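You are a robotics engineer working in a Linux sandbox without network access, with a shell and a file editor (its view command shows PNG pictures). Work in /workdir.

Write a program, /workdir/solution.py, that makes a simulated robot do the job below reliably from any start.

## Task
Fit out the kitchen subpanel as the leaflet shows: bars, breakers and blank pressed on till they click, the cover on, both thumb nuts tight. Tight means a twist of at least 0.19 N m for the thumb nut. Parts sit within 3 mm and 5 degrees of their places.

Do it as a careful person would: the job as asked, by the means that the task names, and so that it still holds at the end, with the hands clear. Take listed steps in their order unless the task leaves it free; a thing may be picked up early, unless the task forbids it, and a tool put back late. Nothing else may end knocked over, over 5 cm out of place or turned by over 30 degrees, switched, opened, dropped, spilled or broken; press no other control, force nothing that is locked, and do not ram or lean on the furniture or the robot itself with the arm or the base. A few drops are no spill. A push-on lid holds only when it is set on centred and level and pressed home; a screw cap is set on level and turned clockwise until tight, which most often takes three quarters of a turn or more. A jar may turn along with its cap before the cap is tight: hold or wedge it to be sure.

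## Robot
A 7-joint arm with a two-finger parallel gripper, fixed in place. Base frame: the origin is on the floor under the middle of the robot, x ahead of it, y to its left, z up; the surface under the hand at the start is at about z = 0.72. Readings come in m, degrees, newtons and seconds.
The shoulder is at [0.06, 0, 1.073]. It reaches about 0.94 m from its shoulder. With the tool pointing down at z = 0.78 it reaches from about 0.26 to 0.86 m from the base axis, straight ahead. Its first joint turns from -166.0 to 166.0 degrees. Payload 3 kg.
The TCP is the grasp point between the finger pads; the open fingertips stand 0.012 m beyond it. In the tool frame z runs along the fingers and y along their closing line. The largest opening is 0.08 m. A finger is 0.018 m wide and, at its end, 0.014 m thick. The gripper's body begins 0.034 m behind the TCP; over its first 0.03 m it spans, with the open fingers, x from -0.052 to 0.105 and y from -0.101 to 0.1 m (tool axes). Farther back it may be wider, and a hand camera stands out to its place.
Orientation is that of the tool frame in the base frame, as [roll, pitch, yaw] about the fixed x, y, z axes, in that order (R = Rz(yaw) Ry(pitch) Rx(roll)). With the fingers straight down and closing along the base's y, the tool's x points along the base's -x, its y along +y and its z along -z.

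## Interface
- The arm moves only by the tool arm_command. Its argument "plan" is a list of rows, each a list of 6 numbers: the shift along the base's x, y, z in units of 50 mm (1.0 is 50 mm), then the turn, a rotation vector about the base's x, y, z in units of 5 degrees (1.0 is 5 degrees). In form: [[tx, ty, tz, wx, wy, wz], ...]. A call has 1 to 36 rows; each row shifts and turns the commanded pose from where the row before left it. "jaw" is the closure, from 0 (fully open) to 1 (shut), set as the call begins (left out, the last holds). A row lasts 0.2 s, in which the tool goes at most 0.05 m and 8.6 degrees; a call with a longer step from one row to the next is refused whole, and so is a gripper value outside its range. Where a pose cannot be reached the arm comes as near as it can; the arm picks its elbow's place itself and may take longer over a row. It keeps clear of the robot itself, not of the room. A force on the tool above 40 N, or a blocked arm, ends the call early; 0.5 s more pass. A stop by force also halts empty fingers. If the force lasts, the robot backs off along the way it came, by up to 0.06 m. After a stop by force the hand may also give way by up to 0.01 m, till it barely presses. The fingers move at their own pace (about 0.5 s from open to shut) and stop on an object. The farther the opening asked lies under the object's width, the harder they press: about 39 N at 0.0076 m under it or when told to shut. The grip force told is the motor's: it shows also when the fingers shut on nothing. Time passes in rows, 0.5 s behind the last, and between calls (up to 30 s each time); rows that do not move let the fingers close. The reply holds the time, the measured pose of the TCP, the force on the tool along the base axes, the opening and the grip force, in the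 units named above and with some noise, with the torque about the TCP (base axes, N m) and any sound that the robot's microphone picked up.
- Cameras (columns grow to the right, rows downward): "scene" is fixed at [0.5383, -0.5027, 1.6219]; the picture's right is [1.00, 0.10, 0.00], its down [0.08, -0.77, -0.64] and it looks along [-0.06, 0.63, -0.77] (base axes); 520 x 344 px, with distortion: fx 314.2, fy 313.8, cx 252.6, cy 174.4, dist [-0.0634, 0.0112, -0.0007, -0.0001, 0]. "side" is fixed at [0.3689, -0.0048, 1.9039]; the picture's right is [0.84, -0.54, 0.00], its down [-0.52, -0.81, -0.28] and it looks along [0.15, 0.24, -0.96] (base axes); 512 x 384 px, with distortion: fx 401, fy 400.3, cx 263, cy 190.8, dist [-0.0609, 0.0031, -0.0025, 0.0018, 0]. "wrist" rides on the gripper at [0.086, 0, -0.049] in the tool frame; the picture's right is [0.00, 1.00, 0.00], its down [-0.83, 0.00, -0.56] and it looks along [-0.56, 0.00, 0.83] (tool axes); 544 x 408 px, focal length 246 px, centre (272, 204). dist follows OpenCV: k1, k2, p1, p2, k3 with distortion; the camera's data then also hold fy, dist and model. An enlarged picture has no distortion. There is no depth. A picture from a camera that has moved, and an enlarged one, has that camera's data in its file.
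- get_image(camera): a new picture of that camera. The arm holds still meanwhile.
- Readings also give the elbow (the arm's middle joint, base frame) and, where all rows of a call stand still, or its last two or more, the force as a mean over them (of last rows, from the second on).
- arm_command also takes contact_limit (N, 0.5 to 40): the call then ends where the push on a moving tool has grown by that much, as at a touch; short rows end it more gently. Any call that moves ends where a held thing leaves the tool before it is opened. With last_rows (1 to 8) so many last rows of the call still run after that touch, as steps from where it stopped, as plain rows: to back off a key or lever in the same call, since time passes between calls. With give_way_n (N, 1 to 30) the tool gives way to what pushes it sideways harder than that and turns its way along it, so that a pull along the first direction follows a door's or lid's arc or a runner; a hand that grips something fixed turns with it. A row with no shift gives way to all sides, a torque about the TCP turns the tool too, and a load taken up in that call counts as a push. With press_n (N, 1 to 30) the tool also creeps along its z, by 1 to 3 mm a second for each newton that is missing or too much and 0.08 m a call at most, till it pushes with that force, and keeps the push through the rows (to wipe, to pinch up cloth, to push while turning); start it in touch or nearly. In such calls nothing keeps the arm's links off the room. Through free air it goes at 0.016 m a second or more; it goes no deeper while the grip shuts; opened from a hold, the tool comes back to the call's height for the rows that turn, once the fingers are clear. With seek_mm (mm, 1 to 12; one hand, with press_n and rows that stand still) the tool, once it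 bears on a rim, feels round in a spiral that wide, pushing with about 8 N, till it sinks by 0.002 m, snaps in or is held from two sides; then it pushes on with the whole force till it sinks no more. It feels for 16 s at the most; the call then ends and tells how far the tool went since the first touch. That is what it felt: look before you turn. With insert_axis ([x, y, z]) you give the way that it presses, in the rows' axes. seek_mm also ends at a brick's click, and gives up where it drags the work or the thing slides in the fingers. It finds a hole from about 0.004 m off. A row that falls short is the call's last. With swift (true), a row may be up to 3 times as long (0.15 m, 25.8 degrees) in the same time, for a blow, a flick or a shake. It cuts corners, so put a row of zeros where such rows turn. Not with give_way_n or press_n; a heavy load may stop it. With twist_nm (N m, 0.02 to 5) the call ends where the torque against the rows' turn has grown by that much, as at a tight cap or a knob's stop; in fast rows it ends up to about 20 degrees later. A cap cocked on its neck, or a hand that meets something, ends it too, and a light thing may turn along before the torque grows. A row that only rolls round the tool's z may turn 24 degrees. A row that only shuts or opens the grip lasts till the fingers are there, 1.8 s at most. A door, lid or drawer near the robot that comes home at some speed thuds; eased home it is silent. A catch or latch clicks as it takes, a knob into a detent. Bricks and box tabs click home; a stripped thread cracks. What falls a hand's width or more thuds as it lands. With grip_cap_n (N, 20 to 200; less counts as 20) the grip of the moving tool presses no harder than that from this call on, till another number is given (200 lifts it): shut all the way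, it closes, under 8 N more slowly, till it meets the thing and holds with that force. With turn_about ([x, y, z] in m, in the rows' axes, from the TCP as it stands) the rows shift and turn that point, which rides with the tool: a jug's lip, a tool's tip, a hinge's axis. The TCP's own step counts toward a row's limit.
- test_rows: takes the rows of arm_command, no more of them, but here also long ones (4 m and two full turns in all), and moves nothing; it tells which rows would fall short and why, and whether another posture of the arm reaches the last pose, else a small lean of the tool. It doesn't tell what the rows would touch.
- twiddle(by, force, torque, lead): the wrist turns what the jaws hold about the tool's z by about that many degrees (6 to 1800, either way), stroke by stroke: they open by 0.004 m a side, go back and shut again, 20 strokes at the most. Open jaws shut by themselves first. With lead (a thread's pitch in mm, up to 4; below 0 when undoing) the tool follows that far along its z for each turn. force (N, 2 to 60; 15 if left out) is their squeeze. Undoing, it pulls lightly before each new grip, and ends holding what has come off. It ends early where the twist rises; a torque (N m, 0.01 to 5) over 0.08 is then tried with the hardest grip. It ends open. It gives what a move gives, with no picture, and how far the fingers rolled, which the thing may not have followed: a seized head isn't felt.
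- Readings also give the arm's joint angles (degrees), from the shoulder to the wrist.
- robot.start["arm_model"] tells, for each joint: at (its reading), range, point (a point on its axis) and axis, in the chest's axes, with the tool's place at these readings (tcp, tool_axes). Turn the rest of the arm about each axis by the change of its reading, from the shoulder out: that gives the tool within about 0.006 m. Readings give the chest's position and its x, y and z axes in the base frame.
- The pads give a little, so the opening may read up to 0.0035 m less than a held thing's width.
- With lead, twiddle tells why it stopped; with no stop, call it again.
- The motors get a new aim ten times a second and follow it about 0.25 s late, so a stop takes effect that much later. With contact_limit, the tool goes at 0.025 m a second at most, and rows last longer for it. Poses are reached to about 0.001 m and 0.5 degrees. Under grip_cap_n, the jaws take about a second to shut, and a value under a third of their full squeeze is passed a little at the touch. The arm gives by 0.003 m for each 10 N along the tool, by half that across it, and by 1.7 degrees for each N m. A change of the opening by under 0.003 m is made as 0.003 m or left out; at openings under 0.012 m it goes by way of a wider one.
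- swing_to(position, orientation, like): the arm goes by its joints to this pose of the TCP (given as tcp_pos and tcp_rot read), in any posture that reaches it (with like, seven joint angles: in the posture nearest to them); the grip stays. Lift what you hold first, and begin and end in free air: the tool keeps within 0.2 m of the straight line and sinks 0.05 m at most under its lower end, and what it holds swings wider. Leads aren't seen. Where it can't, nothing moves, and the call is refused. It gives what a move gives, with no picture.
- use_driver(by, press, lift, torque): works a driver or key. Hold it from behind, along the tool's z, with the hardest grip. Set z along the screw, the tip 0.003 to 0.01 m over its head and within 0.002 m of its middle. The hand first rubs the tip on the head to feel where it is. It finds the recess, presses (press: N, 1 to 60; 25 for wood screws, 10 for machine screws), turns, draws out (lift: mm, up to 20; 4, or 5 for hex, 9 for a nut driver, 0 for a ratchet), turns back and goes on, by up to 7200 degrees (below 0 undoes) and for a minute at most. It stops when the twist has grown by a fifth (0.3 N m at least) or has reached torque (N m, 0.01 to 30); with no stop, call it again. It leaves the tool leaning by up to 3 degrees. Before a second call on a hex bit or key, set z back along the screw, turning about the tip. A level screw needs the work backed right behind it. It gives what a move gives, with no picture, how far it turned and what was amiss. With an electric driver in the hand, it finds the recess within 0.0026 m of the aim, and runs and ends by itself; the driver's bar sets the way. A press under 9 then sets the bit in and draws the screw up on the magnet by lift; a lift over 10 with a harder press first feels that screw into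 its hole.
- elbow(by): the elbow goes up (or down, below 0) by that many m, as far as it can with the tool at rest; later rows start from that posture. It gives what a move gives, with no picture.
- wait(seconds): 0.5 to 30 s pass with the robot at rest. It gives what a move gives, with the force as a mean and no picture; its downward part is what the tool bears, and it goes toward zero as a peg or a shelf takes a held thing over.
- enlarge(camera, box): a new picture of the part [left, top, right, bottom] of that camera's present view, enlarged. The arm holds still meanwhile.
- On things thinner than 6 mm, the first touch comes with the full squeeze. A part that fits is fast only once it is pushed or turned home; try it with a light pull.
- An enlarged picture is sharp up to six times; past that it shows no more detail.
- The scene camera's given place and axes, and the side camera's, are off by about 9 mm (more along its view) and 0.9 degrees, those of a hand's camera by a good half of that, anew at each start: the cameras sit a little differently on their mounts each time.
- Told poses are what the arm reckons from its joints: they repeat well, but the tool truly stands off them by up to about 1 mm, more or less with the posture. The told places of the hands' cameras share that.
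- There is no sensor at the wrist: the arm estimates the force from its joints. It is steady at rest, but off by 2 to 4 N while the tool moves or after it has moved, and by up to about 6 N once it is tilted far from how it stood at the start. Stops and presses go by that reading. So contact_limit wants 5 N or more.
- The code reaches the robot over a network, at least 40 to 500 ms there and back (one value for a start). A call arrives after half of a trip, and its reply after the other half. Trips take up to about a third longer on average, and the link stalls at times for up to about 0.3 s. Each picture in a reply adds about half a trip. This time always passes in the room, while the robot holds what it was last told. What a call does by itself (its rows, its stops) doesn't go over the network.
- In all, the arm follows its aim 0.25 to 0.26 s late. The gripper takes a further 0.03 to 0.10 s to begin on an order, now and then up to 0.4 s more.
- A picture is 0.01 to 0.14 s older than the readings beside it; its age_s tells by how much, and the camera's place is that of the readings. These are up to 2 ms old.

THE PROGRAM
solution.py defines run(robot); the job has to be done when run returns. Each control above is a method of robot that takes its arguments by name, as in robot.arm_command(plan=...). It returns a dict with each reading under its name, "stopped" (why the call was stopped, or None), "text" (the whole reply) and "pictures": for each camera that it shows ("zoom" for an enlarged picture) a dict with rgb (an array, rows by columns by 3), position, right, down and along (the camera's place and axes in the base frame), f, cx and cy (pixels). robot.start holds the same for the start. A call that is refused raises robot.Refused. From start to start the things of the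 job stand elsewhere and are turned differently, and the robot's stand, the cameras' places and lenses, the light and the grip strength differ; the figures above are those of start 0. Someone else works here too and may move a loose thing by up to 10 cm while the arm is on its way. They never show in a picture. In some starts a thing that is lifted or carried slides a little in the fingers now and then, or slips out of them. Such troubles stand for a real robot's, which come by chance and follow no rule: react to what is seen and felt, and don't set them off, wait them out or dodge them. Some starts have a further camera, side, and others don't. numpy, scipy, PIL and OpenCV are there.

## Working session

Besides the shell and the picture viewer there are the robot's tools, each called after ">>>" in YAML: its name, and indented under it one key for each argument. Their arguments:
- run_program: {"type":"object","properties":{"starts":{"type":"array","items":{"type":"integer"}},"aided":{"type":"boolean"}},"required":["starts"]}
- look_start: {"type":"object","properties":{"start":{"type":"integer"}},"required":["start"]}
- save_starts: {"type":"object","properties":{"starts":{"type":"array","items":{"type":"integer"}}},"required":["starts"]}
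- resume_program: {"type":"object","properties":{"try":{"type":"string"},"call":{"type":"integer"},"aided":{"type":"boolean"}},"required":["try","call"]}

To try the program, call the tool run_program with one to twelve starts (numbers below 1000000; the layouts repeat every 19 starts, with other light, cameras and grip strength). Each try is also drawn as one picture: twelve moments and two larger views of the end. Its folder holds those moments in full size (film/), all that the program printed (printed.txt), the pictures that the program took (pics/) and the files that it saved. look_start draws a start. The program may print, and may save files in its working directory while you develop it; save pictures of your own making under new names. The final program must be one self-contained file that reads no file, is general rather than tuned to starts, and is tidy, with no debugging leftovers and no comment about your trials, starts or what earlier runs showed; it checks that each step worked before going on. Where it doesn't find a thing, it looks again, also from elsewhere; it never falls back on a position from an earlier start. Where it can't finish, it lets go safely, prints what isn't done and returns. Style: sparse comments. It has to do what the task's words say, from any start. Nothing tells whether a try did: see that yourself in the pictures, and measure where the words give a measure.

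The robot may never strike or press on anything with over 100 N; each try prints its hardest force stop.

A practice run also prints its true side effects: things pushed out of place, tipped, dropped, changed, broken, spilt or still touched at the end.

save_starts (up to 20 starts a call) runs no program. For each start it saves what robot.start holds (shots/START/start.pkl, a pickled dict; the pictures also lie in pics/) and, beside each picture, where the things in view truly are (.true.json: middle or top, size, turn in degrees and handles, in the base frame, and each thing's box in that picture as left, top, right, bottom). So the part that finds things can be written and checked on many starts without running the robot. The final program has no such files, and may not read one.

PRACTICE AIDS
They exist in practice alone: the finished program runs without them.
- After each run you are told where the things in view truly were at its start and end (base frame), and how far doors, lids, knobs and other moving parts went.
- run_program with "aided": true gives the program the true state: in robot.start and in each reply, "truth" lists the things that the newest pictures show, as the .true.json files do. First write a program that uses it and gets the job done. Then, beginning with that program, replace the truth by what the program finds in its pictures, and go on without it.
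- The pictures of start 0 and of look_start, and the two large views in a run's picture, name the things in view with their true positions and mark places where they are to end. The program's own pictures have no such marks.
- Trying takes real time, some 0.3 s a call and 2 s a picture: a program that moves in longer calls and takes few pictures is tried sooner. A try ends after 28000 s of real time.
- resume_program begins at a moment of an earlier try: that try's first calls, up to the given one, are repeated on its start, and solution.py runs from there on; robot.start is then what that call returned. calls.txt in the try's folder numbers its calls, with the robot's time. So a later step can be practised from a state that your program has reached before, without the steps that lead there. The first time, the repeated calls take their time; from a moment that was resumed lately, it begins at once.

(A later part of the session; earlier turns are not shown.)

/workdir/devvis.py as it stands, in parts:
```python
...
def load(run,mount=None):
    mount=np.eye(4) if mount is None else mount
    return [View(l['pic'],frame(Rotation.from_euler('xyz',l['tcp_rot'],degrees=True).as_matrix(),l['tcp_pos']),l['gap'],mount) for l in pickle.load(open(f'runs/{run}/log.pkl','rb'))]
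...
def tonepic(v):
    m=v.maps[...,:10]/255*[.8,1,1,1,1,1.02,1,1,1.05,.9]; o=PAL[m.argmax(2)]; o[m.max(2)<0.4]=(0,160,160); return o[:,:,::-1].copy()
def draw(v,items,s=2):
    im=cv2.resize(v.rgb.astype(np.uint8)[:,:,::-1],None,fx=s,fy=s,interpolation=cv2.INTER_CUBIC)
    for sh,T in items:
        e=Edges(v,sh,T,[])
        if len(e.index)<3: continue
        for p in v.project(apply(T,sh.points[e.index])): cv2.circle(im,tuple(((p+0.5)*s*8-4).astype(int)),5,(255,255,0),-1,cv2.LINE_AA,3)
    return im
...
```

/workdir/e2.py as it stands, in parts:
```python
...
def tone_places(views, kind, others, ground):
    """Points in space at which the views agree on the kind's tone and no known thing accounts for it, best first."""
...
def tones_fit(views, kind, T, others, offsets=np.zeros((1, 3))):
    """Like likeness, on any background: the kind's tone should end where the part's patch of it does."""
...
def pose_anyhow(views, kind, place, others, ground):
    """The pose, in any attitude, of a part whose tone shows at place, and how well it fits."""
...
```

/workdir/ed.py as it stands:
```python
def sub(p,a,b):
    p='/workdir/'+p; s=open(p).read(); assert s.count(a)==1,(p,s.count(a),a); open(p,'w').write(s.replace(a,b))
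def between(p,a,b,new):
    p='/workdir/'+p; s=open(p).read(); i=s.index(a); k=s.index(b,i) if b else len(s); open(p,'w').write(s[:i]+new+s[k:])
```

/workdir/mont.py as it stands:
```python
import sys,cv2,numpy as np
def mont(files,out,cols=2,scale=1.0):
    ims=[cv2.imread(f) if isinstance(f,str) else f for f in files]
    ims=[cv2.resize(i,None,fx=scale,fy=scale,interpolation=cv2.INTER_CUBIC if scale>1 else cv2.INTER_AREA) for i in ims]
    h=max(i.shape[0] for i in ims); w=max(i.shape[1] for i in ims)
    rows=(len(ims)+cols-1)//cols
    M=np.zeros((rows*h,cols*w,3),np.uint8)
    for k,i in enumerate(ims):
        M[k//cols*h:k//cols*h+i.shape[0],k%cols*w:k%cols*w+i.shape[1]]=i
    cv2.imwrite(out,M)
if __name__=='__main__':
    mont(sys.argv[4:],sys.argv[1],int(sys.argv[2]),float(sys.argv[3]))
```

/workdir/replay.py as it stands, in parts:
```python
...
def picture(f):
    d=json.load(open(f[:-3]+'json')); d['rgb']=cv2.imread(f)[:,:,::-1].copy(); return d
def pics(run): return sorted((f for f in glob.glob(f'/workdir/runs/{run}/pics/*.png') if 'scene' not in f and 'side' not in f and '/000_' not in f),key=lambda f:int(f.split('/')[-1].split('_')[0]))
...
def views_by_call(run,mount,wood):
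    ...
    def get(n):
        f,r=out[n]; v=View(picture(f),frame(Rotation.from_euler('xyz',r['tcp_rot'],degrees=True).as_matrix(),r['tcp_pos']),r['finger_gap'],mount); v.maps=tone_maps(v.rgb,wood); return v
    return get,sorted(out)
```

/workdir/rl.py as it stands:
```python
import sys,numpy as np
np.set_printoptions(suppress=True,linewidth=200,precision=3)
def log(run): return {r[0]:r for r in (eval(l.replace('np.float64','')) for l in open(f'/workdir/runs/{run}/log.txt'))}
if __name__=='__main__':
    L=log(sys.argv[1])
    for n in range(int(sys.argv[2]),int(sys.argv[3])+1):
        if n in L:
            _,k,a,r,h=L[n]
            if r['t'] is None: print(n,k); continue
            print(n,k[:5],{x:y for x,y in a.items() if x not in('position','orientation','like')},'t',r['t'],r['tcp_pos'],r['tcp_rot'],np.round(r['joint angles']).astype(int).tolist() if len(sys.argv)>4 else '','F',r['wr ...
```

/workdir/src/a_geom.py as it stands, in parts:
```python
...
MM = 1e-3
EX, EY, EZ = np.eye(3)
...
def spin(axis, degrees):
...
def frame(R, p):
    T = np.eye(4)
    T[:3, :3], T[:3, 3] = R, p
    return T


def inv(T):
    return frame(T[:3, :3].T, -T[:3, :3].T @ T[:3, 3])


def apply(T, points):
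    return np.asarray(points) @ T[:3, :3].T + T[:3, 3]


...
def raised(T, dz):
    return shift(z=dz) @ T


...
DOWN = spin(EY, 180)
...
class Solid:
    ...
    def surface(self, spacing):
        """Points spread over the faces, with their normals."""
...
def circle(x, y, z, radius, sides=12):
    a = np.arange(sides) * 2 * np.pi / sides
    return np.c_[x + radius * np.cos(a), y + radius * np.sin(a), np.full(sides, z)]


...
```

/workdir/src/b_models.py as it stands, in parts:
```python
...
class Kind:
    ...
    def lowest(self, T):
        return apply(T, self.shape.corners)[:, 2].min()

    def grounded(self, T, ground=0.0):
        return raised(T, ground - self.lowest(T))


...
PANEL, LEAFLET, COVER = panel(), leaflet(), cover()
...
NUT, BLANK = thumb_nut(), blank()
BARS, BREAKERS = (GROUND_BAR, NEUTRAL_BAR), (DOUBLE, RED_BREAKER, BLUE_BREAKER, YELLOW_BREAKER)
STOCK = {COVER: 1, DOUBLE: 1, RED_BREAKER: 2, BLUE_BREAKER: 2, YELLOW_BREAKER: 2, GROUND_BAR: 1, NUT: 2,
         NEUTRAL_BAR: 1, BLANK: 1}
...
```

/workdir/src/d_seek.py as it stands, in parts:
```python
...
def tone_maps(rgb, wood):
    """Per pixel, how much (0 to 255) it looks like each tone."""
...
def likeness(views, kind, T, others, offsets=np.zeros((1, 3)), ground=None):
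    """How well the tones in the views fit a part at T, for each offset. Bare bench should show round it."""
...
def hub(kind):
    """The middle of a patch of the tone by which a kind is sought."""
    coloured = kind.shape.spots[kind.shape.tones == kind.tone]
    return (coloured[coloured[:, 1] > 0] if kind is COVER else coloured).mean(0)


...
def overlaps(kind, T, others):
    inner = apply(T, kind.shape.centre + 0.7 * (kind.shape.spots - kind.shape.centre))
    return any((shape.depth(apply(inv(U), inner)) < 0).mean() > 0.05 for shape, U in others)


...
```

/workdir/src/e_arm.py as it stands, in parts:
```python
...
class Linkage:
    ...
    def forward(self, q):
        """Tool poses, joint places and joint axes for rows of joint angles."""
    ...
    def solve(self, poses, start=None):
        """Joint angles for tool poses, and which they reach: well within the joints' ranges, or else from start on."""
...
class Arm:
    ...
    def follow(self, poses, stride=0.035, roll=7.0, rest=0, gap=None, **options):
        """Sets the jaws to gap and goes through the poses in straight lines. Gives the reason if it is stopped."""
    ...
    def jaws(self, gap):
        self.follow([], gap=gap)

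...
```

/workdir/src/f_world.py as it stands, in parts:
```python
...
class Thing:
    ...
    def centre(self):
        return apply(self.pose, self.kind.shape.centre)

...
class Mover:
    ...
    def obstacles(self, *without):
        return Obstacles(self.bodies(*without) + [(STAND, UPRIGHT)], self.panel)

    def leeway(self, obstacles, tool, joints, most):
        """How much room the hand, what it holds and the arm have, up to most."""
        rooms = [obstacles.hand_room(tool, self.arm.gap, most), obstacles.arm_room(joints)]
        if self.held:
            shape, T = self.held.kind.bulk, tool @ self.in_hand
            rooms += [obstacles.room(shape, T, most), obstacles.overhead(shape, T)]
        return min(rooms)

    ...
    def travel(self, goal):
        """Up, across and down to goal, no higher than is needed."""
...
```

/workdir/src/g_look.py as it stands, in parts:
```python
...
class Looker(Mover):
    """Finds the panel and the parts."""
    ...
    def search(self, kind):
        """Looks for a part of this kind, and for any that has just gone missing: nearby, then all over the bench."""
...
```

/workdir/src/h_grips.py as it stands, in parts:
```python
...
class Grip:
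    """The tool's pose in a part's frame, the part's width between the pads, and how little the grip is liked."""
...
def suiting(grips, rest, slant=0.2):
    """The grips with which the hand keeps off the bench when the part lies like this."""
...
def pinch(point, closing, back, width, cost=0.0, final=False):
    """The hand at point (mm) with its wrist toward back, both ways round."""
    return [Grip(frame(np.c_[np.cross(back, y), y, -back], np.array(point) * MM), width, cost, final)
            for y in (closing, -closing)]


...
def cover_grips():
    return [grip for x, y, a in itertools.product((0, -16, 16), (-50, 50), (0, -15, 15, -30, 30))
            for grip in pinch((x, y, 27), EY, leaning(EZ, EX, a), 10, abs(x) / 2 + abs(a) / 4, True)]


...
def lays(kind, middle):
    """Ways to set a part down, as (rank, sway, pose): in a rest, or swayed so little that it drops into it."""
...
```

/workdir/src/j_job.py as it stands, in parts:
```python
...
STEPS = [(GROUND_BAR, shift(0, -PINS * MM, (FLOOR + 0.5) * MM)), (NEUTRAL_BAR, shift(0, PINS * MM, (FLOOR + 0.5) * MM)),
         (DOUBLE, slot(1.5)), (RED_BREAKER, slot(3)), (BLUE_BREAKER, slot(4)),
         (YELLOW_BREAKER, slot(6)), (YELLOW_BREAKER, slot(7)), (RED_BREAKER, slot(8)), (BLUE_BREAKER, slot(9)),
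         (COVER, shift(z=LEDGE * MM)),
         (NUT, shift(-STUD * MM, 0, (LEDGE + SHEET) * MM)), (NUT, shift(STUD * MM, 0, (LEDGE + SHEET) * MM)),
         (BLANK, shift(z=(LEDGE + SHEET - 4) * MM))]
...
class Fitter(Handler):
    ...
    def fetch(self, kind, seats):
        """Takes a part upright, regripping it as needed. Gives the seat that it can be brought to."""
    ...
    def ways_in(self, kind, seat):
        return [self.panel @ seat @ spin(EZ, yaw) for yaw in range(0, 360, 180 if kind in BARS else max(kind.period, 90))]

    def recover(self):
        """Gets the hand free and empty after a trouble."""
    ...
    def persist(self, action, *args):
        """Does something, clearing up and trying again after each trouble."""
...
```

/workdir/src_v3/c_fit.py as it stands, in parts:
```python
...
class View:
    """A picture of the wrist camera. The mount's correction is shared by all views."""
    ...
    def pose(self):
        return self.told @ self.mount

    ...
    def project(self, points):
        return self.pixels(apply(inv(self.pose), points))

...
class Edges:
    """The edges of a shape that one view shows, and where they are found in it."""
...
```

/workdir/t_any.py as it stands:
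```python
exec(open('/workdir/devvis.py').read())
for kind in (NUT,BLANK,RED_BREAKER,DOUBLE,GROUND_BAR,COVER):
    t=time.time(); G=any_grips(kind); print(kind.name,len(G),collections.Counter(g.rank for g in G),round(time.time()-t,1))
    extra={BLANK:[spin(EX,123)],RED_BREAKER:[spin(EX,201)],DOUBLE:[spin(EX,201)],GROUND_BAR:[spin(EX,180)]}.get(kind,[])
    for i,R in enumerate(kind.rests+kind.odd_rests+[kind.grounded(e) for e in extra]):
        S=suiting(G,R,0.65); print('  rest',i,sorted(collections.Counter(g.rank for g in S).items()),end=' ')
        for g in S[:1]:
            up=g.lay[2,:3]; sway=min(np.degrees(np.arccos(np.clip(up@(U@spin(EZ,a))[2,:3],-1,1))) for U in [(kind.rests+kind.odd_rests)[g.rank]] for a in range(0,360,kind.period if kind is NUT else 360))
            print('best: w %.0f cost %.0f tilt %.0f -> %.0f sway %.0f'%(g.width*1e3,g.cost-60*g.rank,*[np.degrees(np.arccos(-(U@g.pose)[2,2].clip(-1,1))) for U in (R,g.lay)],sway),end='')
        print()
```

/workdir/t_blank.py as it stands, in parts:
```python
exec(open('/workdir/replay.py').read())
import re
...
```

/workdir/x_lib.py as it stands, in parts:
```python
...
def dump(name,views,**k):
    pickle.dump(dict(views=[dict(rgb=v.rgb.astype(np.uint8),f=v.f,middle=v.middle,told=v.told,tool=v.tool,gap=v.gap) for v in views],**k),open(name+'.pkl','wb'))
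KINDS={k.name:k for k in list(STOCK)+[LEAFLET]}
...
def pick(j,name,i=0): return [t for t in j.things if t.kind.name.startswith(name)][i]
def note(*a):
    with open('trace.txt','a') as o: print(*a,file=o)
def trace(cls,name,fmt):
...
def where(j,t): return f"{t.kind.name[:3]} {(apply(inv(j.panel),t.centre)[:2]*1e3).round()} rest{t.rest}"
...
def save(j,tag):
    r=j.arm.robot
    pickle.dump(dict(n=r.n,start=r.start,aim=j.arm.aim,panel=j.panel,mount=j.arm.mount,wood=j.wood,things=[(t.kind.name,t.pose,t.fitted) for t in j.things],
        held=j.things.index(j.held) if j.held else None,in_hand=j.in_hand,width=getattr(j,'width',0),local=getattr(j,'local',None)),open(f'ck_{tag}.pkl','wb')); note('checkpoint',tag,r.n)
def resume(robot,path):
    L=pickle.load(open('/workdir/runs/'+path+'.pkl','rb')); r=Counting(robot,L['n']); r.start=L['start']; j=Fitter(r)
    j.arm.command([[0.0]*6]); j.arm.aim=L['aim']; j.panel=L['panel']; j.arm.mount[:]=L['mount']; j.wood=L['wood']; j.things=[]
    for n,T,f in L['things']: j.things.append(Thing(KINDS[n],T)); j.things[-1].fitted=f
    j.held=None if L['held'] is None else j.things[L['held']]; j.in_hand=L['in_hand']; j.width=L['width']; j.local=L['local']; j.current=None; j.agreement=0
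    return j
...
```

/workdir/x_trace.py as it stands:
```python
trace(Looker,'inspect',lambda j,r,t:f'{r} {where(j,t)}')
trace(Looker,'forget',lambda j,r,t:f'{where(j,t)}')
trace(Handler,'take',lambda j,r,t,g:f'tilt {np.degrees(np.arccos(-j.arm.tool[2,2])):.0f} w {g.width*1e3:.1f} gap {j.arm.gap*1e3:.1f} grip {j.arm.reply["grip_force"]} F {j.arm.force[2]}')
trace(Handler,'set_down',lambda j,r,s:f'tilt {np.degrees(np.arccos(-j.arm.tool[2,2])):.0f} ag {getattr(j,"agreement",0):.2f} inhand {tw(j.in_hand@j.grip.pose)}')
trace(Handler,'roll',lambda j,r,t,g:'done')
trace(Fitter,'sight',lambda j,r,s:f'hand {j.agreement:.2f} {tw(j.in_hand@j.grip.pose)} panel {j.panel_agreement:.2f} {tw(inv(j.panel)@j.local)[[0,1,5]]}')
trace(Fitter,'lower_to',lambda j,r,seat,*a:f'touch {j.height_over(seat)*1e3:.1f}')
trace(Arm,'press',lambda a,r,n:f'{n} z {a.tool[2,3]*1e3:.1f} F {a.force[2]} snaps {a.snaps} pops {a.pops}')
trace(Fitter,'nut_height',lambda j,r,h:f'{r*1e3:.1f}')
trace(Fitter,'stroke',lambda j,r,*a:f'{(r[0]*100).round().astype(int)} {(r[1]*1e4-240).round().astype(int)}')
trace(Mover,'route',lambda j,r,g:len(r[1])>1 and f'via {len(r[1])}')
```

```bash
cd /workdir && cat > e3.py <<'EOF'
from ed import *
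between('src/h_grips.py','def lays(','','''def lays(kind, middle):
    """Ways to set a part down, as (rank, sway, pose): in a rest, or swayed so little that it drops into it."""
    for (rank, rest), axis in itertools.product(enumerate(kind.rests + kind.odd_rests), (EX, -EX, EY, -EY)):
        poses = [kind.grounded(spin(axis, sway) @ rest) for sway in range(0, 60, 5)]
        rises = np.diff([apply(T, middle)[2] for T in poses]) > 0
        for i, T in enumerate(poses[:9]):
            if i == 0 or rises[:i + 2].all():
                yield rank, 5 * i, T


def pinches_round(points, closing, step):
    """The grips, closing along an axis, whose pads meet enough of a part's surface points (mm)."""
    for angle in range(0, 360, 10):
        back = apply(spin(closing, angle), EX if closing is EZ else EZ)
        across = np.cross(back, closing)
        x, y, z = ((points - points.mean(0)) @ np.c_[across, closing, back]).T
        for u, w in itertools.product(np.arange(-5, 6) * step, np.arange(-1, 10) * step):
            swept, held = y[(abs(x - u) < 11) & (z > w - 13.5)], y[(abs(x - u) < 9.5) & (abs(z - w + 2) < 10)]
            if len(held) and z.max() < w + 30 and np.ptp(swept) < min(np.ptp(held) + 3, 66):
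                touch = min((held < held.min() + 0.7).sum(), (held > held.max() - 0.7).sum())
                if touch >= 10:
                    point = points.mean(0) + u * across + w * back + (held.min() + held.max()) / 2 * closing
                    yield from pinch(point, closing, back, np.ptp(held), np.hypot(u, w) / 3 + 200 / touch)


@functools.cache
def any_grips(kind):
    """Grips from all sides, for a part that lies anyhow. Each knows the best way in which it can set the part down."""
    points = np.array([p for solid in kind.shape.solids for p, _ in solid.surface(2 * MM)]) / MM
    step = 2.5 if kind in (NUT, BLANK) else 6
    closings = (EX, EZ) if kind is NUT else (EX, EY, EZ)
    left = cover_grips() if kind is COVER else [grip for axis in closings for grip in pinches_round(points, axis, step)]
    grips = []
    for rank, sway, lay in sorted(lays(kind, points.mean(0) * MM), key=lambda lay: lay[:2]):
        fitting = set(suiting(left, lay, 0.05))
        for grip, turn in itertools.product([grip for grip in left if grip in fitting], range(0, 180, 30 if kind is NUT else 180)):
            cost = grip.cost + 60 * rank + sway / 2 + np.degrees(np.arccos(-(lay @ grip.pose)[2, 2].clip(-1, 1))) / 8
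            grips.append(Grip(spin(EZ, turn) @ grip.pose, grip.width / MM, cost, False))
            grips[-1].rank, grips[-1].lay = rank, lay @ spin(EZ, -turn)
        left = [grip for grip in left if grip not in fitting]
    return sorted(grips, key=lambda grip: grip.cost)
''')
EOF
python3 e3.py; python3 t_any.py | head -22
cat > x_drop.py <<'EOF'

import traceback
def overlay(views,kind,T,name):
    ims=[]
    for v in views:
        im=v.rgb[:,:,::-1].copy()
        if T is not None:
            e=Edges(v,kind.shape,T,[])
            for p in v.project(apply(T,kind.shape.points[e.index])): cv2.circle(im,tuple((p*8).astype(int)),6,(255,255,0),-1,cv2.LINE_AA,3)
        ims.append(cv2.resize(im,(400,300),interpolation=cv2.INTER_AREA))
    cv2.imwrite(name,np.hstack(ims))
_ex=Looker.examine
def ex(j,t):
    got=[]; v0=j.view
    j.view=lambda *a:(got.append(v0(*a)),got[-1])[1]
    place=apply(t.pose,hub(t.kind)); others=[(x.kind.name,x.pose,x.fitted) for x in j.things if x is not t]; t0=time.process_time()
    try: r=_ex(j,t)
    finally: del j.view
    n=j.arm.robot.n
    pickle.dump(dict(kind=t.kind.name,place=place,things=others,panel=j.panel,mount=j.arm.mount,wood=j.wood,calls=n,pose=t.pose if r else None),open(f'ex_{n}.pkl','wb'))
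    overlay(got,t.kind,t.pose if r else None,f'ex_{n}.png')
    note(f'  examine {r} {where(j,t)} z {(t.centre[2]-j.ground)*1e3:.0f} up {t.pose[2,:3].round(2)} astray {t.astray} cpu {time.process_time()-t0:.0f} n{n}')
    return r
Looker.examine=ex
trace(Handler,'way_back',lambda j,r,t:f'rank {r[1].rank} cost {r[1].cost:.0f} w {r[1].width*1e3:.0f}' if r else 'NONE')
trace(Looker,'survey',lambda j,r,*a:f'{len(r)} views')
def drop(j,place,height,pitch,roll=0,turn=0):
    a=j.arm; t=j.held; ob=j.obstacles()
    for yaw in np.arange(0,360,20)+turn:
        T=spin(EZ,yaw)@DOWN@spin(EY,pitch)@spin(EX,roll)
        T[:3,3]+=place*[1,1,0]+(j.ground+height)*EZ-apply(T@j.in_hand,t.kind.shape.centre)
        q,ok=j.linkage.solve(T)
        if ok[0] and j.leeway(ob,T,j.linkage.forward(q)[1][0],.012)>=.012:
            try: j.travel(T); break
            except NoWay: pass
    else: note('no drop pose'); a.follow([raised(a.aim,.02)])
    a.jaws(min(.08,j.width+.02)); a.follow([raised(a.aim,.03)],rest=3); a.jaws(0); j.recover()
def spot(j,how,rng):
    cov=pick(j,'cover')
    if how=='panel': return apply(j.panel,[rng.uniform(-.12,.12),rng.uniform(-.085,.085),0])
    if how=='cover': return apply(cov.pose,[rng.uniform(-.13,.13),rng.uniform(-.09,.09),0])
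    if how=='part':
        o=[t for t in j.things if t.kind in BREAKERS and not t.fitted and t is not j.held]; return o[rng.integers(len(o))].centre+rng.normal(0,.012,3)
    if how=='wall': return apply(j.panel,[rng.choice([-.185,.185]),rng.uniform(-.08,.08),0])
    ob=j.obstacles(); grid=apply(j.panel,[(x,y,0) for x in np.arange(-.5,.5,.03) for y in np.arange(-.08,.3,.03)])
    sp=cKDTree(ob.points[:,:2]).query(grid[:,:2])[0]-abs(np.linalg.norm((grid-j.linkage.shoulder)[:,:2],axis=1)-.6)*.3
    return grid[sp.argmax()]
def experiments(j,todo,seed=0):
    rng=np.random.default_rng(seed)
    for name,how,height,pitch,roll in todo:
        kind=KINDS[name]; seat=[s for k,s in STEPS if k is kind][0]; seats=j.ways_in(kind,seat)
        try:
            if j.held and j.held.kind is not kind: j.persist(j.recover)
            if not j.held: j.persist(j.fetch,kind,seats)
            note('DROP',name,how,height,pitch,roll,f'n{j.arm.robot.n}')
            drop(j,spot(j,how,rng),height,pitch,roll,rng.uniform(0,360))
            def again():
                j.search(kind)
                j.current=[t for t in j.things if t.kind is kind][-1]
                j.fetch(kind,seats)
            j.persist(again); save(j,f'd{j.arm.robot.n}')
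        except Trouble as e:
            note('FAILED',e); return
        except Exception:
            note(traceback.format_exc()); return
    j.persist(j.recover)
EOF
cat > x_e1.py <<'EOF'

def run(robot):
    j=resume(robot,'028_start2/ck_4')
    experiments(j,[('thumb nut','bench',.07,-70,0),('thumb nut','cover',.07,0,0),('thumb nut','panel',.11,0,0),('blue breaker','panel',.14,20,0),('blue breaker','cover',.1,-40,0),('blank','bench',.07,-70,0),('blank','cover',.08,0,0)])
EOF
./build.sh x_lib.py x_trace.py x_drop.py x_e1.py; grep checkpoint runs/028_start2/trace.txt | head -6; head -5 runs/028_start2/calls.txt
```

```text
thumb nut 20874 Counter({1: 8892, 0: 7188, 2: 4794}) 2.4
  rest 0 [(0, 2088)] best: w 26 cost 11 tilt 0 -> 0 sway 0
  rest 1 [(0, 146), (1, 1879)] best: w 26 cost 24 tilt 30 -> 45 sway 15
  rest 2 [(1, 48), (2, 600)] best: w 26 cost 28 tilt 40 -> 30 sway 20
blank 8930 Counter({0: 3590, 3: 3118, 1: 1138, 2: 1084}) 3.8
  rest 0 [(0, 980)] best: w 9 cost 8 tilt 0 -> 0 sway 0
  rest 1 [(0, 1), (1, 119)] best: w 33 cost 45 tilt 24 -> 55 sway 35
  rest 2 [(0, 1), (2, 119)] best: w 33 cost 45 tilt 24 -> 55 sway 35
  rest 3 [(1, 109), (2, 55), (3, 1378)] best: w 55 cost 24 tilt 40 -> 26 sway 0
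  rest 4 [(0, 181), (3, 1341)] best: w 24 cost 29 tilt 63 -> 30 sway 30
red breaker 5256 Counter({0: 2572, 1: 826, 3: 629, 4: 629, 2: 600}) 1.5
  rest 0 [(0, 1359)] best: w 25 cost 6 tilt 0 -> 0 sway 0
  rest 1 [(0, 10), (1, 258)] best: w 44 cost 28 tilt 30 -> 60 sway 0
  rest 2 [(0, 10), (2, 258)] best: w 44 cost 28 tilt 30 -> 60 sway 0
  rest 3 [(0, 915), (1, 337), (2, 211), (3, 511)] best: w 25 cost 7 tilt 70 -> 20 sway 0
  rest 4 [(0, 896), (1, 226), (2, 126), (4, 509)] best: w 25 cost 9 tilt 80 -> 10 sway 0
  rest 5 [(0, 125), (3, 268), (4, 629)] best: w 25 cost 32 tilt 79 -> 45 sway 35
double breaker 5786 Counter({0: 2730, 1: 1180, 2: 684, 4: 614, 3: 578}) 1.9
  rest 0 [(0, 1495)] best: w 51 cost 5 tilt 10 -> 10 sway 0
  rest 1 [(0, 81), (1, 485)] best: w 44 cost 21 tilt 70 -> 20 sway 0
  rest 2 [(0, 81), (2, 483)] best: w 44 cost 21 tilt 70 -> 20 sway 0
  rest 3 [(0, 901), (1, 562), (2, 282), (3, 467)] best: w 51 cost 7 tilt 70 -> 20 sway 0
2251 solution.py
checkpoint 0 50
checkpoint 1 103
checkpoint 2 162
checkpoint 3 223
checkpoint 4 266
checkpoint 5 310
1 2.4 s swing_to
2 2.5 s get_image
3 4.8 s swing_to
4 5.0 s get_image
5 7.7 s swing_to
```

>>> resume_program:
  try: "028_start2"
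  call: 266

```text
start 2: the program ran to its end; ended at 2093 s after 970 calls; force stops 0; side effects: none; picture: runs/029_start2/film.png
truly, at the start (base frame, m): subpanel cover middle [0.599, -0.238, 0.737], turned 52.0 degrees; neutral bar middle [0.635, 0.335, 0.728], turned 158.0 degrees; ground bar middle [0.457, 0.679, 0.728], turned 113.0 degrees; double breaker middle [0.612, 0.403, 0.745], turned 110.0 degrees; red breaker middle [0.346, 0.3, 0.732], turned -175.0 degrees; blue breaker middle [0.487, 0.473, 0.732], turned 179.0 degrees; yellow breaker middle [0.368, 0.541, 0.732], turned 38.0 degrees; yellow breaker middle [0.336, 0.166, 0.732], turned 84.0 degrees; red breaker middle [0.621, 0.514, 0.732], turned -18.0 degrees; blue breaker middle [0.35, 0.434, 0.732], turned -76.0 degrees; thumb nut middle [0.489, 0.373, 0.728], turned -180.0 degrees; thumb nut middle [0.685, 0.235, 0.728], turned 105.0 degrees; filler blank middle [0.606, 0.639, 0.732], turned 143.0 degrees
truly, at the end (base frame, m): subpanel cover middle [0.599, -0.238, 0.737], turned 52.0 degrees; neutral bar middle [0.592, 0.15, 0.746], turned -90.0 degrees; ground bar middle [0.448, 0.15, 0.746], turned 90.0 degrees; double breaker middle [0.52, 0.24, 0.776], turned -90.0 degrees; red breaker middle [0.346, 0.3, 0.732], turned -175.0 degrees; blue breaker middle [0.462, 0.061, 0.758], turned -180.0 degrees; yellow breaker middle [0.368, 0.541, 0.732], turned 38.0 degrees; yellow breaker middle [0.336, 0.166, 0.732], turned 84.0 degrees; red breaker middle [0.52, 0.202, 0.776], turned -90.0 degrees; blue breaker middle [0.465, -0.45, 0.754], turned 60.0 degrees; thumb nut middle [0.59, 0.074, 0.743], turned -163.0 degrees; thumb nut middle [0.614,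 0.427, 0.728], turned -125.0 degrees; filler blank middle [0.765, -0.075, 0.732], turned -100.0 degrees; subpanel leaflet middle [0.84, 0.207, 0.853], turned -97.0 degrees
```

```bash
cd /workdir && cat runs/029_start2/printed.txt; cut -c1-150 runs/029_start2/trace.txt
```

```text
  inspect True thu [-224.  -31.] rest0 n271
  take tilt 22 w 26.0 gap 26.0 grip 32.3 F 0.1 n278
  set_down tilt 22 ag 1.00 inhand [ 1.3 -0.   0.3 -0.1 -0.2 -0. ] n285
  inspect True thu [-227.   21.] rest0 n288
  take tilt 0 w 26.0 gap 26.0 grip 32.4 F -0.3 n295
DROP thumb nut bench 0.07 -70 0 n295
no drop pose
  forget thu [-228.   21.] rest0 n299
  examine True thu [-226.   21.] rest0 z 8 up [0. 0. 1.] astray False cpu 3 n307
  inspect True thu [-226.   21.] rest0 n307
  inspect True thu [-227.   21.] rest0 n310
  take tilt 0 w 26.0 gap 26.0 grip 32.1 F 0.3 n318
checkpoint d318 318
DROP thumb nut cover 0.07 0 0 n318
  forget thu [485. 108.] rest0 n325
  examine True thu [485. 109.] rest0 z 10 up [ 0.12 -0.    0.99] astray True cpu 3 n336
  way_back rank 0 cost 11 w 26 n336
  take tilt 7 w 25.8 gap 25.7 grip 32.3 F -0.2 n343
  set_down tilt 6 ag 1.00 inhand [ 0.1 -0.   1.   0.   6.4  0. ] n350
  examine True thu [600. -29.] rest0 z 8 up [ 0.02 -0.    1.  ] astray True cpu 2 n356
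  inspect True thu [600. -29.] rest0 n356
  way_back rank 0 cost 11 w 26 n356
  take tilt 1 w 25.8 gap 25.5 grip 31.6 F -0.6 n363
  set_down tilt 0 ag 1.00 inhand [ 0.2  0.   1.6  0.4  0.1 -0. ] n370
  examine True thu [599. -29.] rest0 z 8 up [0.01 0.   1.  ] astray True cpu 2 n376
  inspect True thu [599. -29.] rest0 n376
  way_back rank 0 cost 11 w 26 n376
  take tilt 1 w 25.8 gap 26.0 grip 31.9 F -0.5 n383
  set_down tilt 1 ag 1.00 inhand [-0.4 -0.   1.8 -0.   0.5 -0. ] n391
  examine True thu [598. -29.] rest0 z 8 up [0.02 0.   1.  ] astray True cpu 2 n397
  inspect True thu [598. -29.] rest0 n397
  way_back rank 0 cost 11 w 26 n397
  take tilt 1 w 25.8 gap 26.0 grip 31.4 F 0.3 n404
  set_down tilt 1 ag 1.00 inhand [-0.5  0.   1.6  0.5  0.8 -0. ] n411
  examine True thu [598. -29.] rest0 z 8 up [0. 0. 1.] astray True cpu 2 n417
  inspect True thu [598. -29.] rest0 n417
  way_back rank 0 cost 11 w 26 n417
  take tilt 0 w 25.8 gap 25.0 grip 32.1 F 0.0 n424
  set_down tilt 0 ag 1.00 inhand [-0.2 -0.   1.2 -0.   0.1  0. ] n431
  examine True thu [598. -29.] rest0 z 8 up [0. 0. 1.] astray False cpu 2 n437
  inspect True thu [598. -29.] rest0 n437
  inspect True thu [598. -28.] rest0 n440
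  take tilt 0 w 26.0 gap 25.2 grip 32.1 F -1.5 n447
checkpoint d447 447
DROP thumb nut panel 0.11 0 0 n447
  forget thu [75. 71.] rest0 n452
  examine True thu [76. 70.] rest0 z 22 up [0.04 0.   1.  ] astray True cpu 3 n462
  way_back NONE n462
  inspect True thu [-86. 165.] rest0 n465
  way_back NONE n465
  take tilt 0 w 26.0 gap 25.0 grip 31.8 F 0.7 n473
checkpoint d473 473
  set_down tilt 0 ag 1.00 inhand [ 0.5  0.   0.7  0.  -0.   0. ] n481
  way_back NONE n481
  inspect True blu [-323.  -33.] rest2 n484
  way_back NONE n484
  take tilt 13 w 44.0 gap 43.9 grip 31.5 F -1.5 n491
  set_down tilt 76 ag 0.97 inhand [-0.7  0.   1.8 -0.1  0.7  0.1] n500
  way_back NONE n500
  inspect True blu [-276.  -31.] rest0 n503
  way_back NONE n503
  take tilt 0 w 44.0 gap 43.7 grip 32.5 F -2.6 n510
DROP blue breaker panel 0.14 20 0 n510
  forget blu [56.  7.] rest0 n516
  examine False blu [105. -46.] rest0 z 34 up [0. 0. 1.] astray True cpu 8 n526
  survey 10 views n548
  examine False blu [106. -52.] rest0 z 33 up [0. 0. 1.] astray True cpu 7 n554
  survey 28 views n615
  examine False blu [109. -66.] rest0 z 28 up [0. 0. 1.] astray True cpu 7 n624
  examine False blu [ 28. 234.] rest0 z 27 up [0. 0. 1.] astray True cpu 1 n632
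  way_back NONE n632
  inspect True blu [-283. -170.] rest2 n635
  way_back NONE n635
  take tilt 13 w 44.0 gap 43.9 grip 31.7 F -1.3 n642
  set_down tilt 76 ag 0.98 inhand [-0.1 -0.   1.1 -0.2  0.6  0. ] n652
  way_back NONE n652
  inspect True blu [-277.  -56.] rest0 n655
  way_back NONE n655
  take tilt 0 w 44.0 gap 43.7 grip 31.9 F 0.1 n662
checkpoint d662 662
DROP blue breaker cover 0.1 -40 0 n662
  forget blu [377. 201.] rest0 n668
  examine True blu [347. 175.] rest2 z 13 up [ 1.    0.01 -0.01] astray True cpu 7 n679
  survey 10 views n702
  examine False blu [105. -44.] rest0 z 33 up [0. 0. 1.] astray True cpu 9 n708
  survey 28 views n769
  examine False blu [109. -65.] rest0 z 29 up [0. 0. 1.] astray True cpu 9 n777
  examine False blu [ 27. 234.] rest0 z 27 up [0. 0. 1.] astray True cpu 1 n785
  way_back rank 0 cost 31 w 44 n785
  take tilt 20 w 44.0 gap 43.7 grip 31.8 F -0.6 n794
  set_down tilt 69 ag 0.96 inhand [-1.2 -0.1 -0.8  0.1  0.5 -0.1] n803
  examine True blu [ 550. -178.] rest0 z 34 up [ 0.01 -0.    1.  ] astray True cpu 6 n809
  inspect True blu [ 550. -178.] rest0 n809
  way_back rank 0 cost 6 w 25 n809
  take tilt 1 w 24.8 gap 25.0 grip 31.2 F -1.1 n817
  set_down tilt 0 ag 0.89 inhand [-1.4 -0.   1.3  0.1  0.3 -0.3] n824
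  examine True blu [ 600. -106.] rest0 z 34 up [0. 0. 1.] astray False cpu 6 n831
  inspect True blu [ 600. -106.] rest0 n831
  way_back NONE n831
  inspect True blu [ 600. -106.] rest0 n834
  way_back NONE n834
  take tilt 0 w 44.0 gap 43.7 grip 31.4 F -1.1 n841
checkpoint d841 841
  set_down tilt 1 ag 0.83 inhand [ 0.5 -0.1  1.3 -0.1 -0.8 -0.1] n849
  way_back NONE n849
  inspect True bla [-488.   86.] rest0 n856
  way_back NONE n856
  take tilt 20 w 9.8 gap 9.4 grip 31.7 F -0.5 n863
  set_down tilt 20 ag 0.82 inhand [-0.1 -0.   1.3  0.1  0.1 -0.4] n870
  way_back NONE n870
  inspect True bla [-375.   -5.] rest0 n873
  way_back NONE n873
  take tilt 0 w 33.4 gap 33.3 grip 31.5 F 0.1 n880
DROP blank bench 0.07 -70 0 n880
no drop pose
  forget bla [-375.   -4.] rest0 n884
  survey 10 views n908
  examine False blu [105. -44.] rest0 z 33 up [0. 0. 1.] astray True cpu 9 n914
  survey 28 views n975
  examine False blu [109. -64.] rest0 z 29 up [0. 0. 1.] astray True cpu 9 n983
  examine False blu [ 27. 234.] rest0 z 27 up [0. 0. 1.] astray True cpu 1 n991
  examine True bla [-369.   -9.] rest0 z 11 up [0. 0. 1.] astray False cpu 4 n997
  inspect True bla [-369.   -9.] rest0 n997
  way_back NONE n997
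  inspect True bla [-370.   -8.] rest0 n1000
  way_back NONE n1000
  take tilt 0 w 33.4 gap 33.3 grip 32.2 F -0.7 n1007
checkpoint d1007 1007
DROP blank cover 0.08 0 0 n1007
  forget bla [376. 161.] rest0 n1014
  examine False bla [283. 159.] rest0 z 27 up [0. 0. 1.] astray True cpu 5 n1024
  survey 10 views n1046
  examine False blu [107. -54.] rest0 z 33 up [0. 0. 1.] astray True cpu 17 n1052
  examine True bla [291. 153.] rest0 z 15 up [0.3  0.01 0.95] astray True cpu 5 n1058
  survey 28 views n1121
  examine False blu [109. -64.] rest0 z 29 up [0. 0. 1.] astray True cpu 8 n1129
  examine False blu [ 28. 234.] rest0 z 26 up [0. 0. 1.] astray True cpu 1 n1137
  way_back rank 0 cost 9 w 9 n1137
  take tilt 18 w 9.2 gap 9.4 grip 32.5 F 1.0 n1146
  set_down tilt 0 ag 0.88 inhand [-0.1  0.3  0.8  0.3  0.   0.2] n1154
  examine True bla [225. 245.] rest0 z 12 up [-0.01  0.    1.  ] astray True cpu 5 n1164
  inspect True bla [225. 245.] rest0 n1164
  way_back rank 0 cost 8 w 9 n1164
  take tilt 1 w 9.2 gap 9.4 grip 31.9 F -0.1 n1172
  set_down tilt 0 ag 0.78 inhand [-0.  -0.1  3.   0.1  0.  -0.3] n1180
  examine True bla [224. 246.] rest0 z 11 up [0. 0. 1.] astray False cpu 4 n1190
  inspect True bla [224. 246.] rest0 n1190
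  way_back NONE n1190
  inspect True bla [224. 246.] rest0 n1194
  way_back NONE n1194
  take tilt 0 w 9.8 gap 9.4 grip 32.3 F -0.3 n1203
  set_down tilt 0 ag 0.88 inhand [-0.  -0.   0.2 -0.1 -0.  -0.1] n1212
  way_back NONE n1212
  inspect True bla [198. 195.] rest0 n1217
  way_back NONE n1217
  take tilt 0 w 33.4 gap 33.3 grip 31.6 F 0.9 n1226
checkpoint d1226 1226
  set_down tilt 0 ag 0.99 inhand [-0.2  0.   1.4  0.1 -0.  -0. ] n1236
```

```bash
cd /workdir && cat > showe.py <<'EOF'
import sys,cv2,numpy as np
from mont import mont
ims=[]
for arg in sys.argv[3:]:
    run,ns=arg.split(':')
    for n in ns.split(','):
        im=cv2.imread(f'runs/{run}/ex_{n}.png'); cv2.putText(im,f'{run[9:]}:{n}',(3,24),0,0.8,(0,255,255),2); ims.append(im)
mont(ims,'v/a.png',int(sys.argv[1]),float(sys.argv[2]))
EOF
python3 showe.py 2 0.65 029_start2:336,376,462,526,632,809,1024,1058
```

```text
(no output)
```

View /workdir/v/a.png

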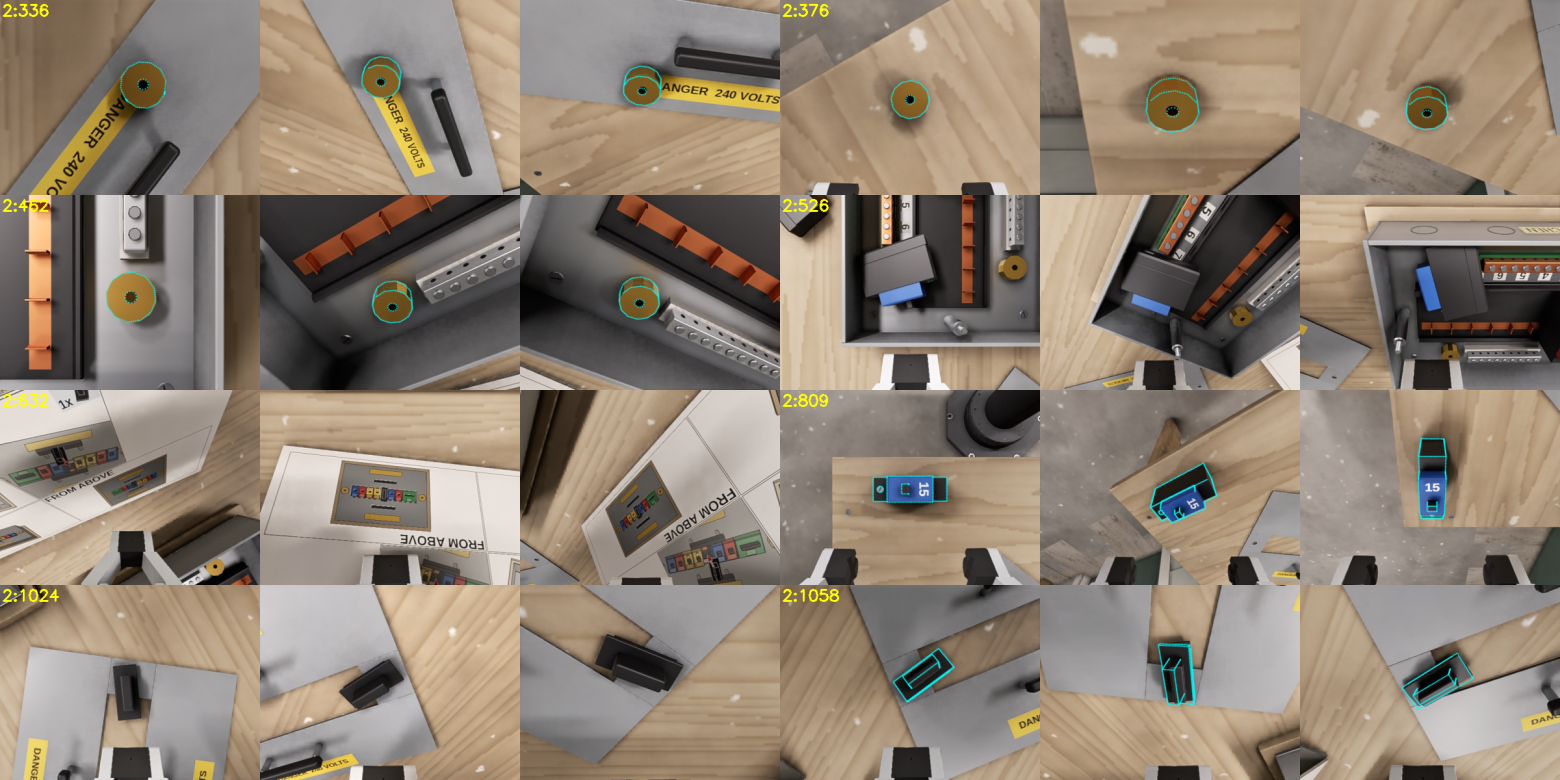

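```bash
cd /workdir && cat > t_ex.py <<'EOF'
exec(open('/workdir/replay.py').read())
import sys
KINDS={k.name:k for k in list(STOCK)+[LEAFLET]}
def case(run,n):
    D=pickle.load(open(f'runs/{run}/ex_{n}.pkl','rb')); off=min(rl.log(run))-1
    L=rl.log(run); P=pics(run); ks=[m for m in sorted(L) if L[m][1] in('get_image','enlarge')]; P=P[len(P)-len(ks):] if len(P)>=len(ks) else P
    V=[]
    for m in [m for m in ks if m<=n][-3:]:
        r=[L[x][3] for x in sorted(L) if x<m and L[x][3]['t'] is not None][-1]
        v=View(picture(P[ks.index(m)]),frame(Rotation.from_euler('xyz',r['tcp_rot'],degrees=True).as_matrix(),r['tcp_pos']),r['finger_gap'],D['mount']); v.maps=tone_maps(v.rgb,D['wood']); V.append(v)
    others=[(PANEL.bulk,D['panel'])]+[(KINDS[k].bulk,T) for k,T,f in D['things']]
    return V,KINDS[D['kind']],D['place'],others,D['panel']
if __name__=='__main__':
  ims=[]
  for arg in sys.argv[1:]:
    run,ns=arg.split(':')
    for n in ns.split(','):
        V,kind,place,others,P=case(run,int(n)); g=P[2,3]; t=time.time()
        places=[p for p in tone_places(V,kind,others,g) if np.linalg.norm(p-place)<kind.shape.radius+.02]; T=None
        for p in places[:1]:
            sc,T=pose_anyhow(V,kind,p,others,g)
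            print(n,kind.name,(apply(inv(P),p)*1e3).round(),round(sc,2),T is not None and (T[2,:3].round(2),'low %.1f'%((kind.lowest(T)-g)*1e3),overlaps(kind,T,others),'tones %.2f'%tones_fit(V,kind,T,others)[0],'like %.2f'%likeness(V,kind,T,others)[0]),round(time.time()-t))
        if not places: print(n,'no places')
        ims+=[draw(v,[(kind.shape,T)] if T is not None else [],1) for v in V]+[tonepic(V[1])]
  mont(ims,'v/a.png',4,0.7)
EOF
python3 t_ex.py 029_start2:526,554,1024,1058; python3 rl.py 029_start2 884 892 | cut -c1-150
```

```text
526 blue breaker [110. -67.  47.] 0.48 (array([-0.9 , -0.24, -0.36]), 'low 18.7', False, 'tones 0.79', 'like 0.79') 8
554 blue breaker [106. -39.  43.] 0.37 (array([-0.56, -0.04, -0.83]), 'low 26.7', False, 'tones 0.63', 'like 0.64') 7
1024 blank [277. 158.  19.] 0.75 (array([-0.15, -0.02, -0.99]), 'low -13.9', True, 'tones 0.94', 'like 0.96') 5
1058 blank [302. 147.  16.] 0.65 (array([0.3 , 0.01, 0.95]), 'low -3.7', False, 'tones 0.84', 'like 0.88') 4
884 arm_c {'plan': 3, 'jaw': 1.0} t 1482.7 [0.5154, 0.5254, 0.8458] [-179.7, -0.2, 39.9]  F [1.4, -0.4, 1.1] Mz 0.02 gap 0.0  
885 swing {} t 1486.0 [0.4779, 0.5474, 0.9437] [179.9, -33.9, -29.8]  F [-1.2, -2.3, -0.2] Mz 0.13 gap 0.0  
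886 get_image
887 swing {} t 1488.5 [0.5459, 0.4731, 0.8882] [179.9, 2.2, -59.8]  F [-0.5, -0.3, -1.2] Mz 0.02 gap 0.0  
888 get_image
889 swing {} t 1490.7 [0.4058, 0.6505, 1.0039] [180.0, -34.1, 0.0]  F [0.7, -1.0, 0.3] Mz -0.04 gap 0.0  
890 get_image
891 swing {} t 1494.1 [0.6606, 0.629, 1.0036] [-179.9, -34.0, 29.7]  F [1.2, 0.1, 1.9] Mz -0.04 gap 0.0  
892 get_image
```

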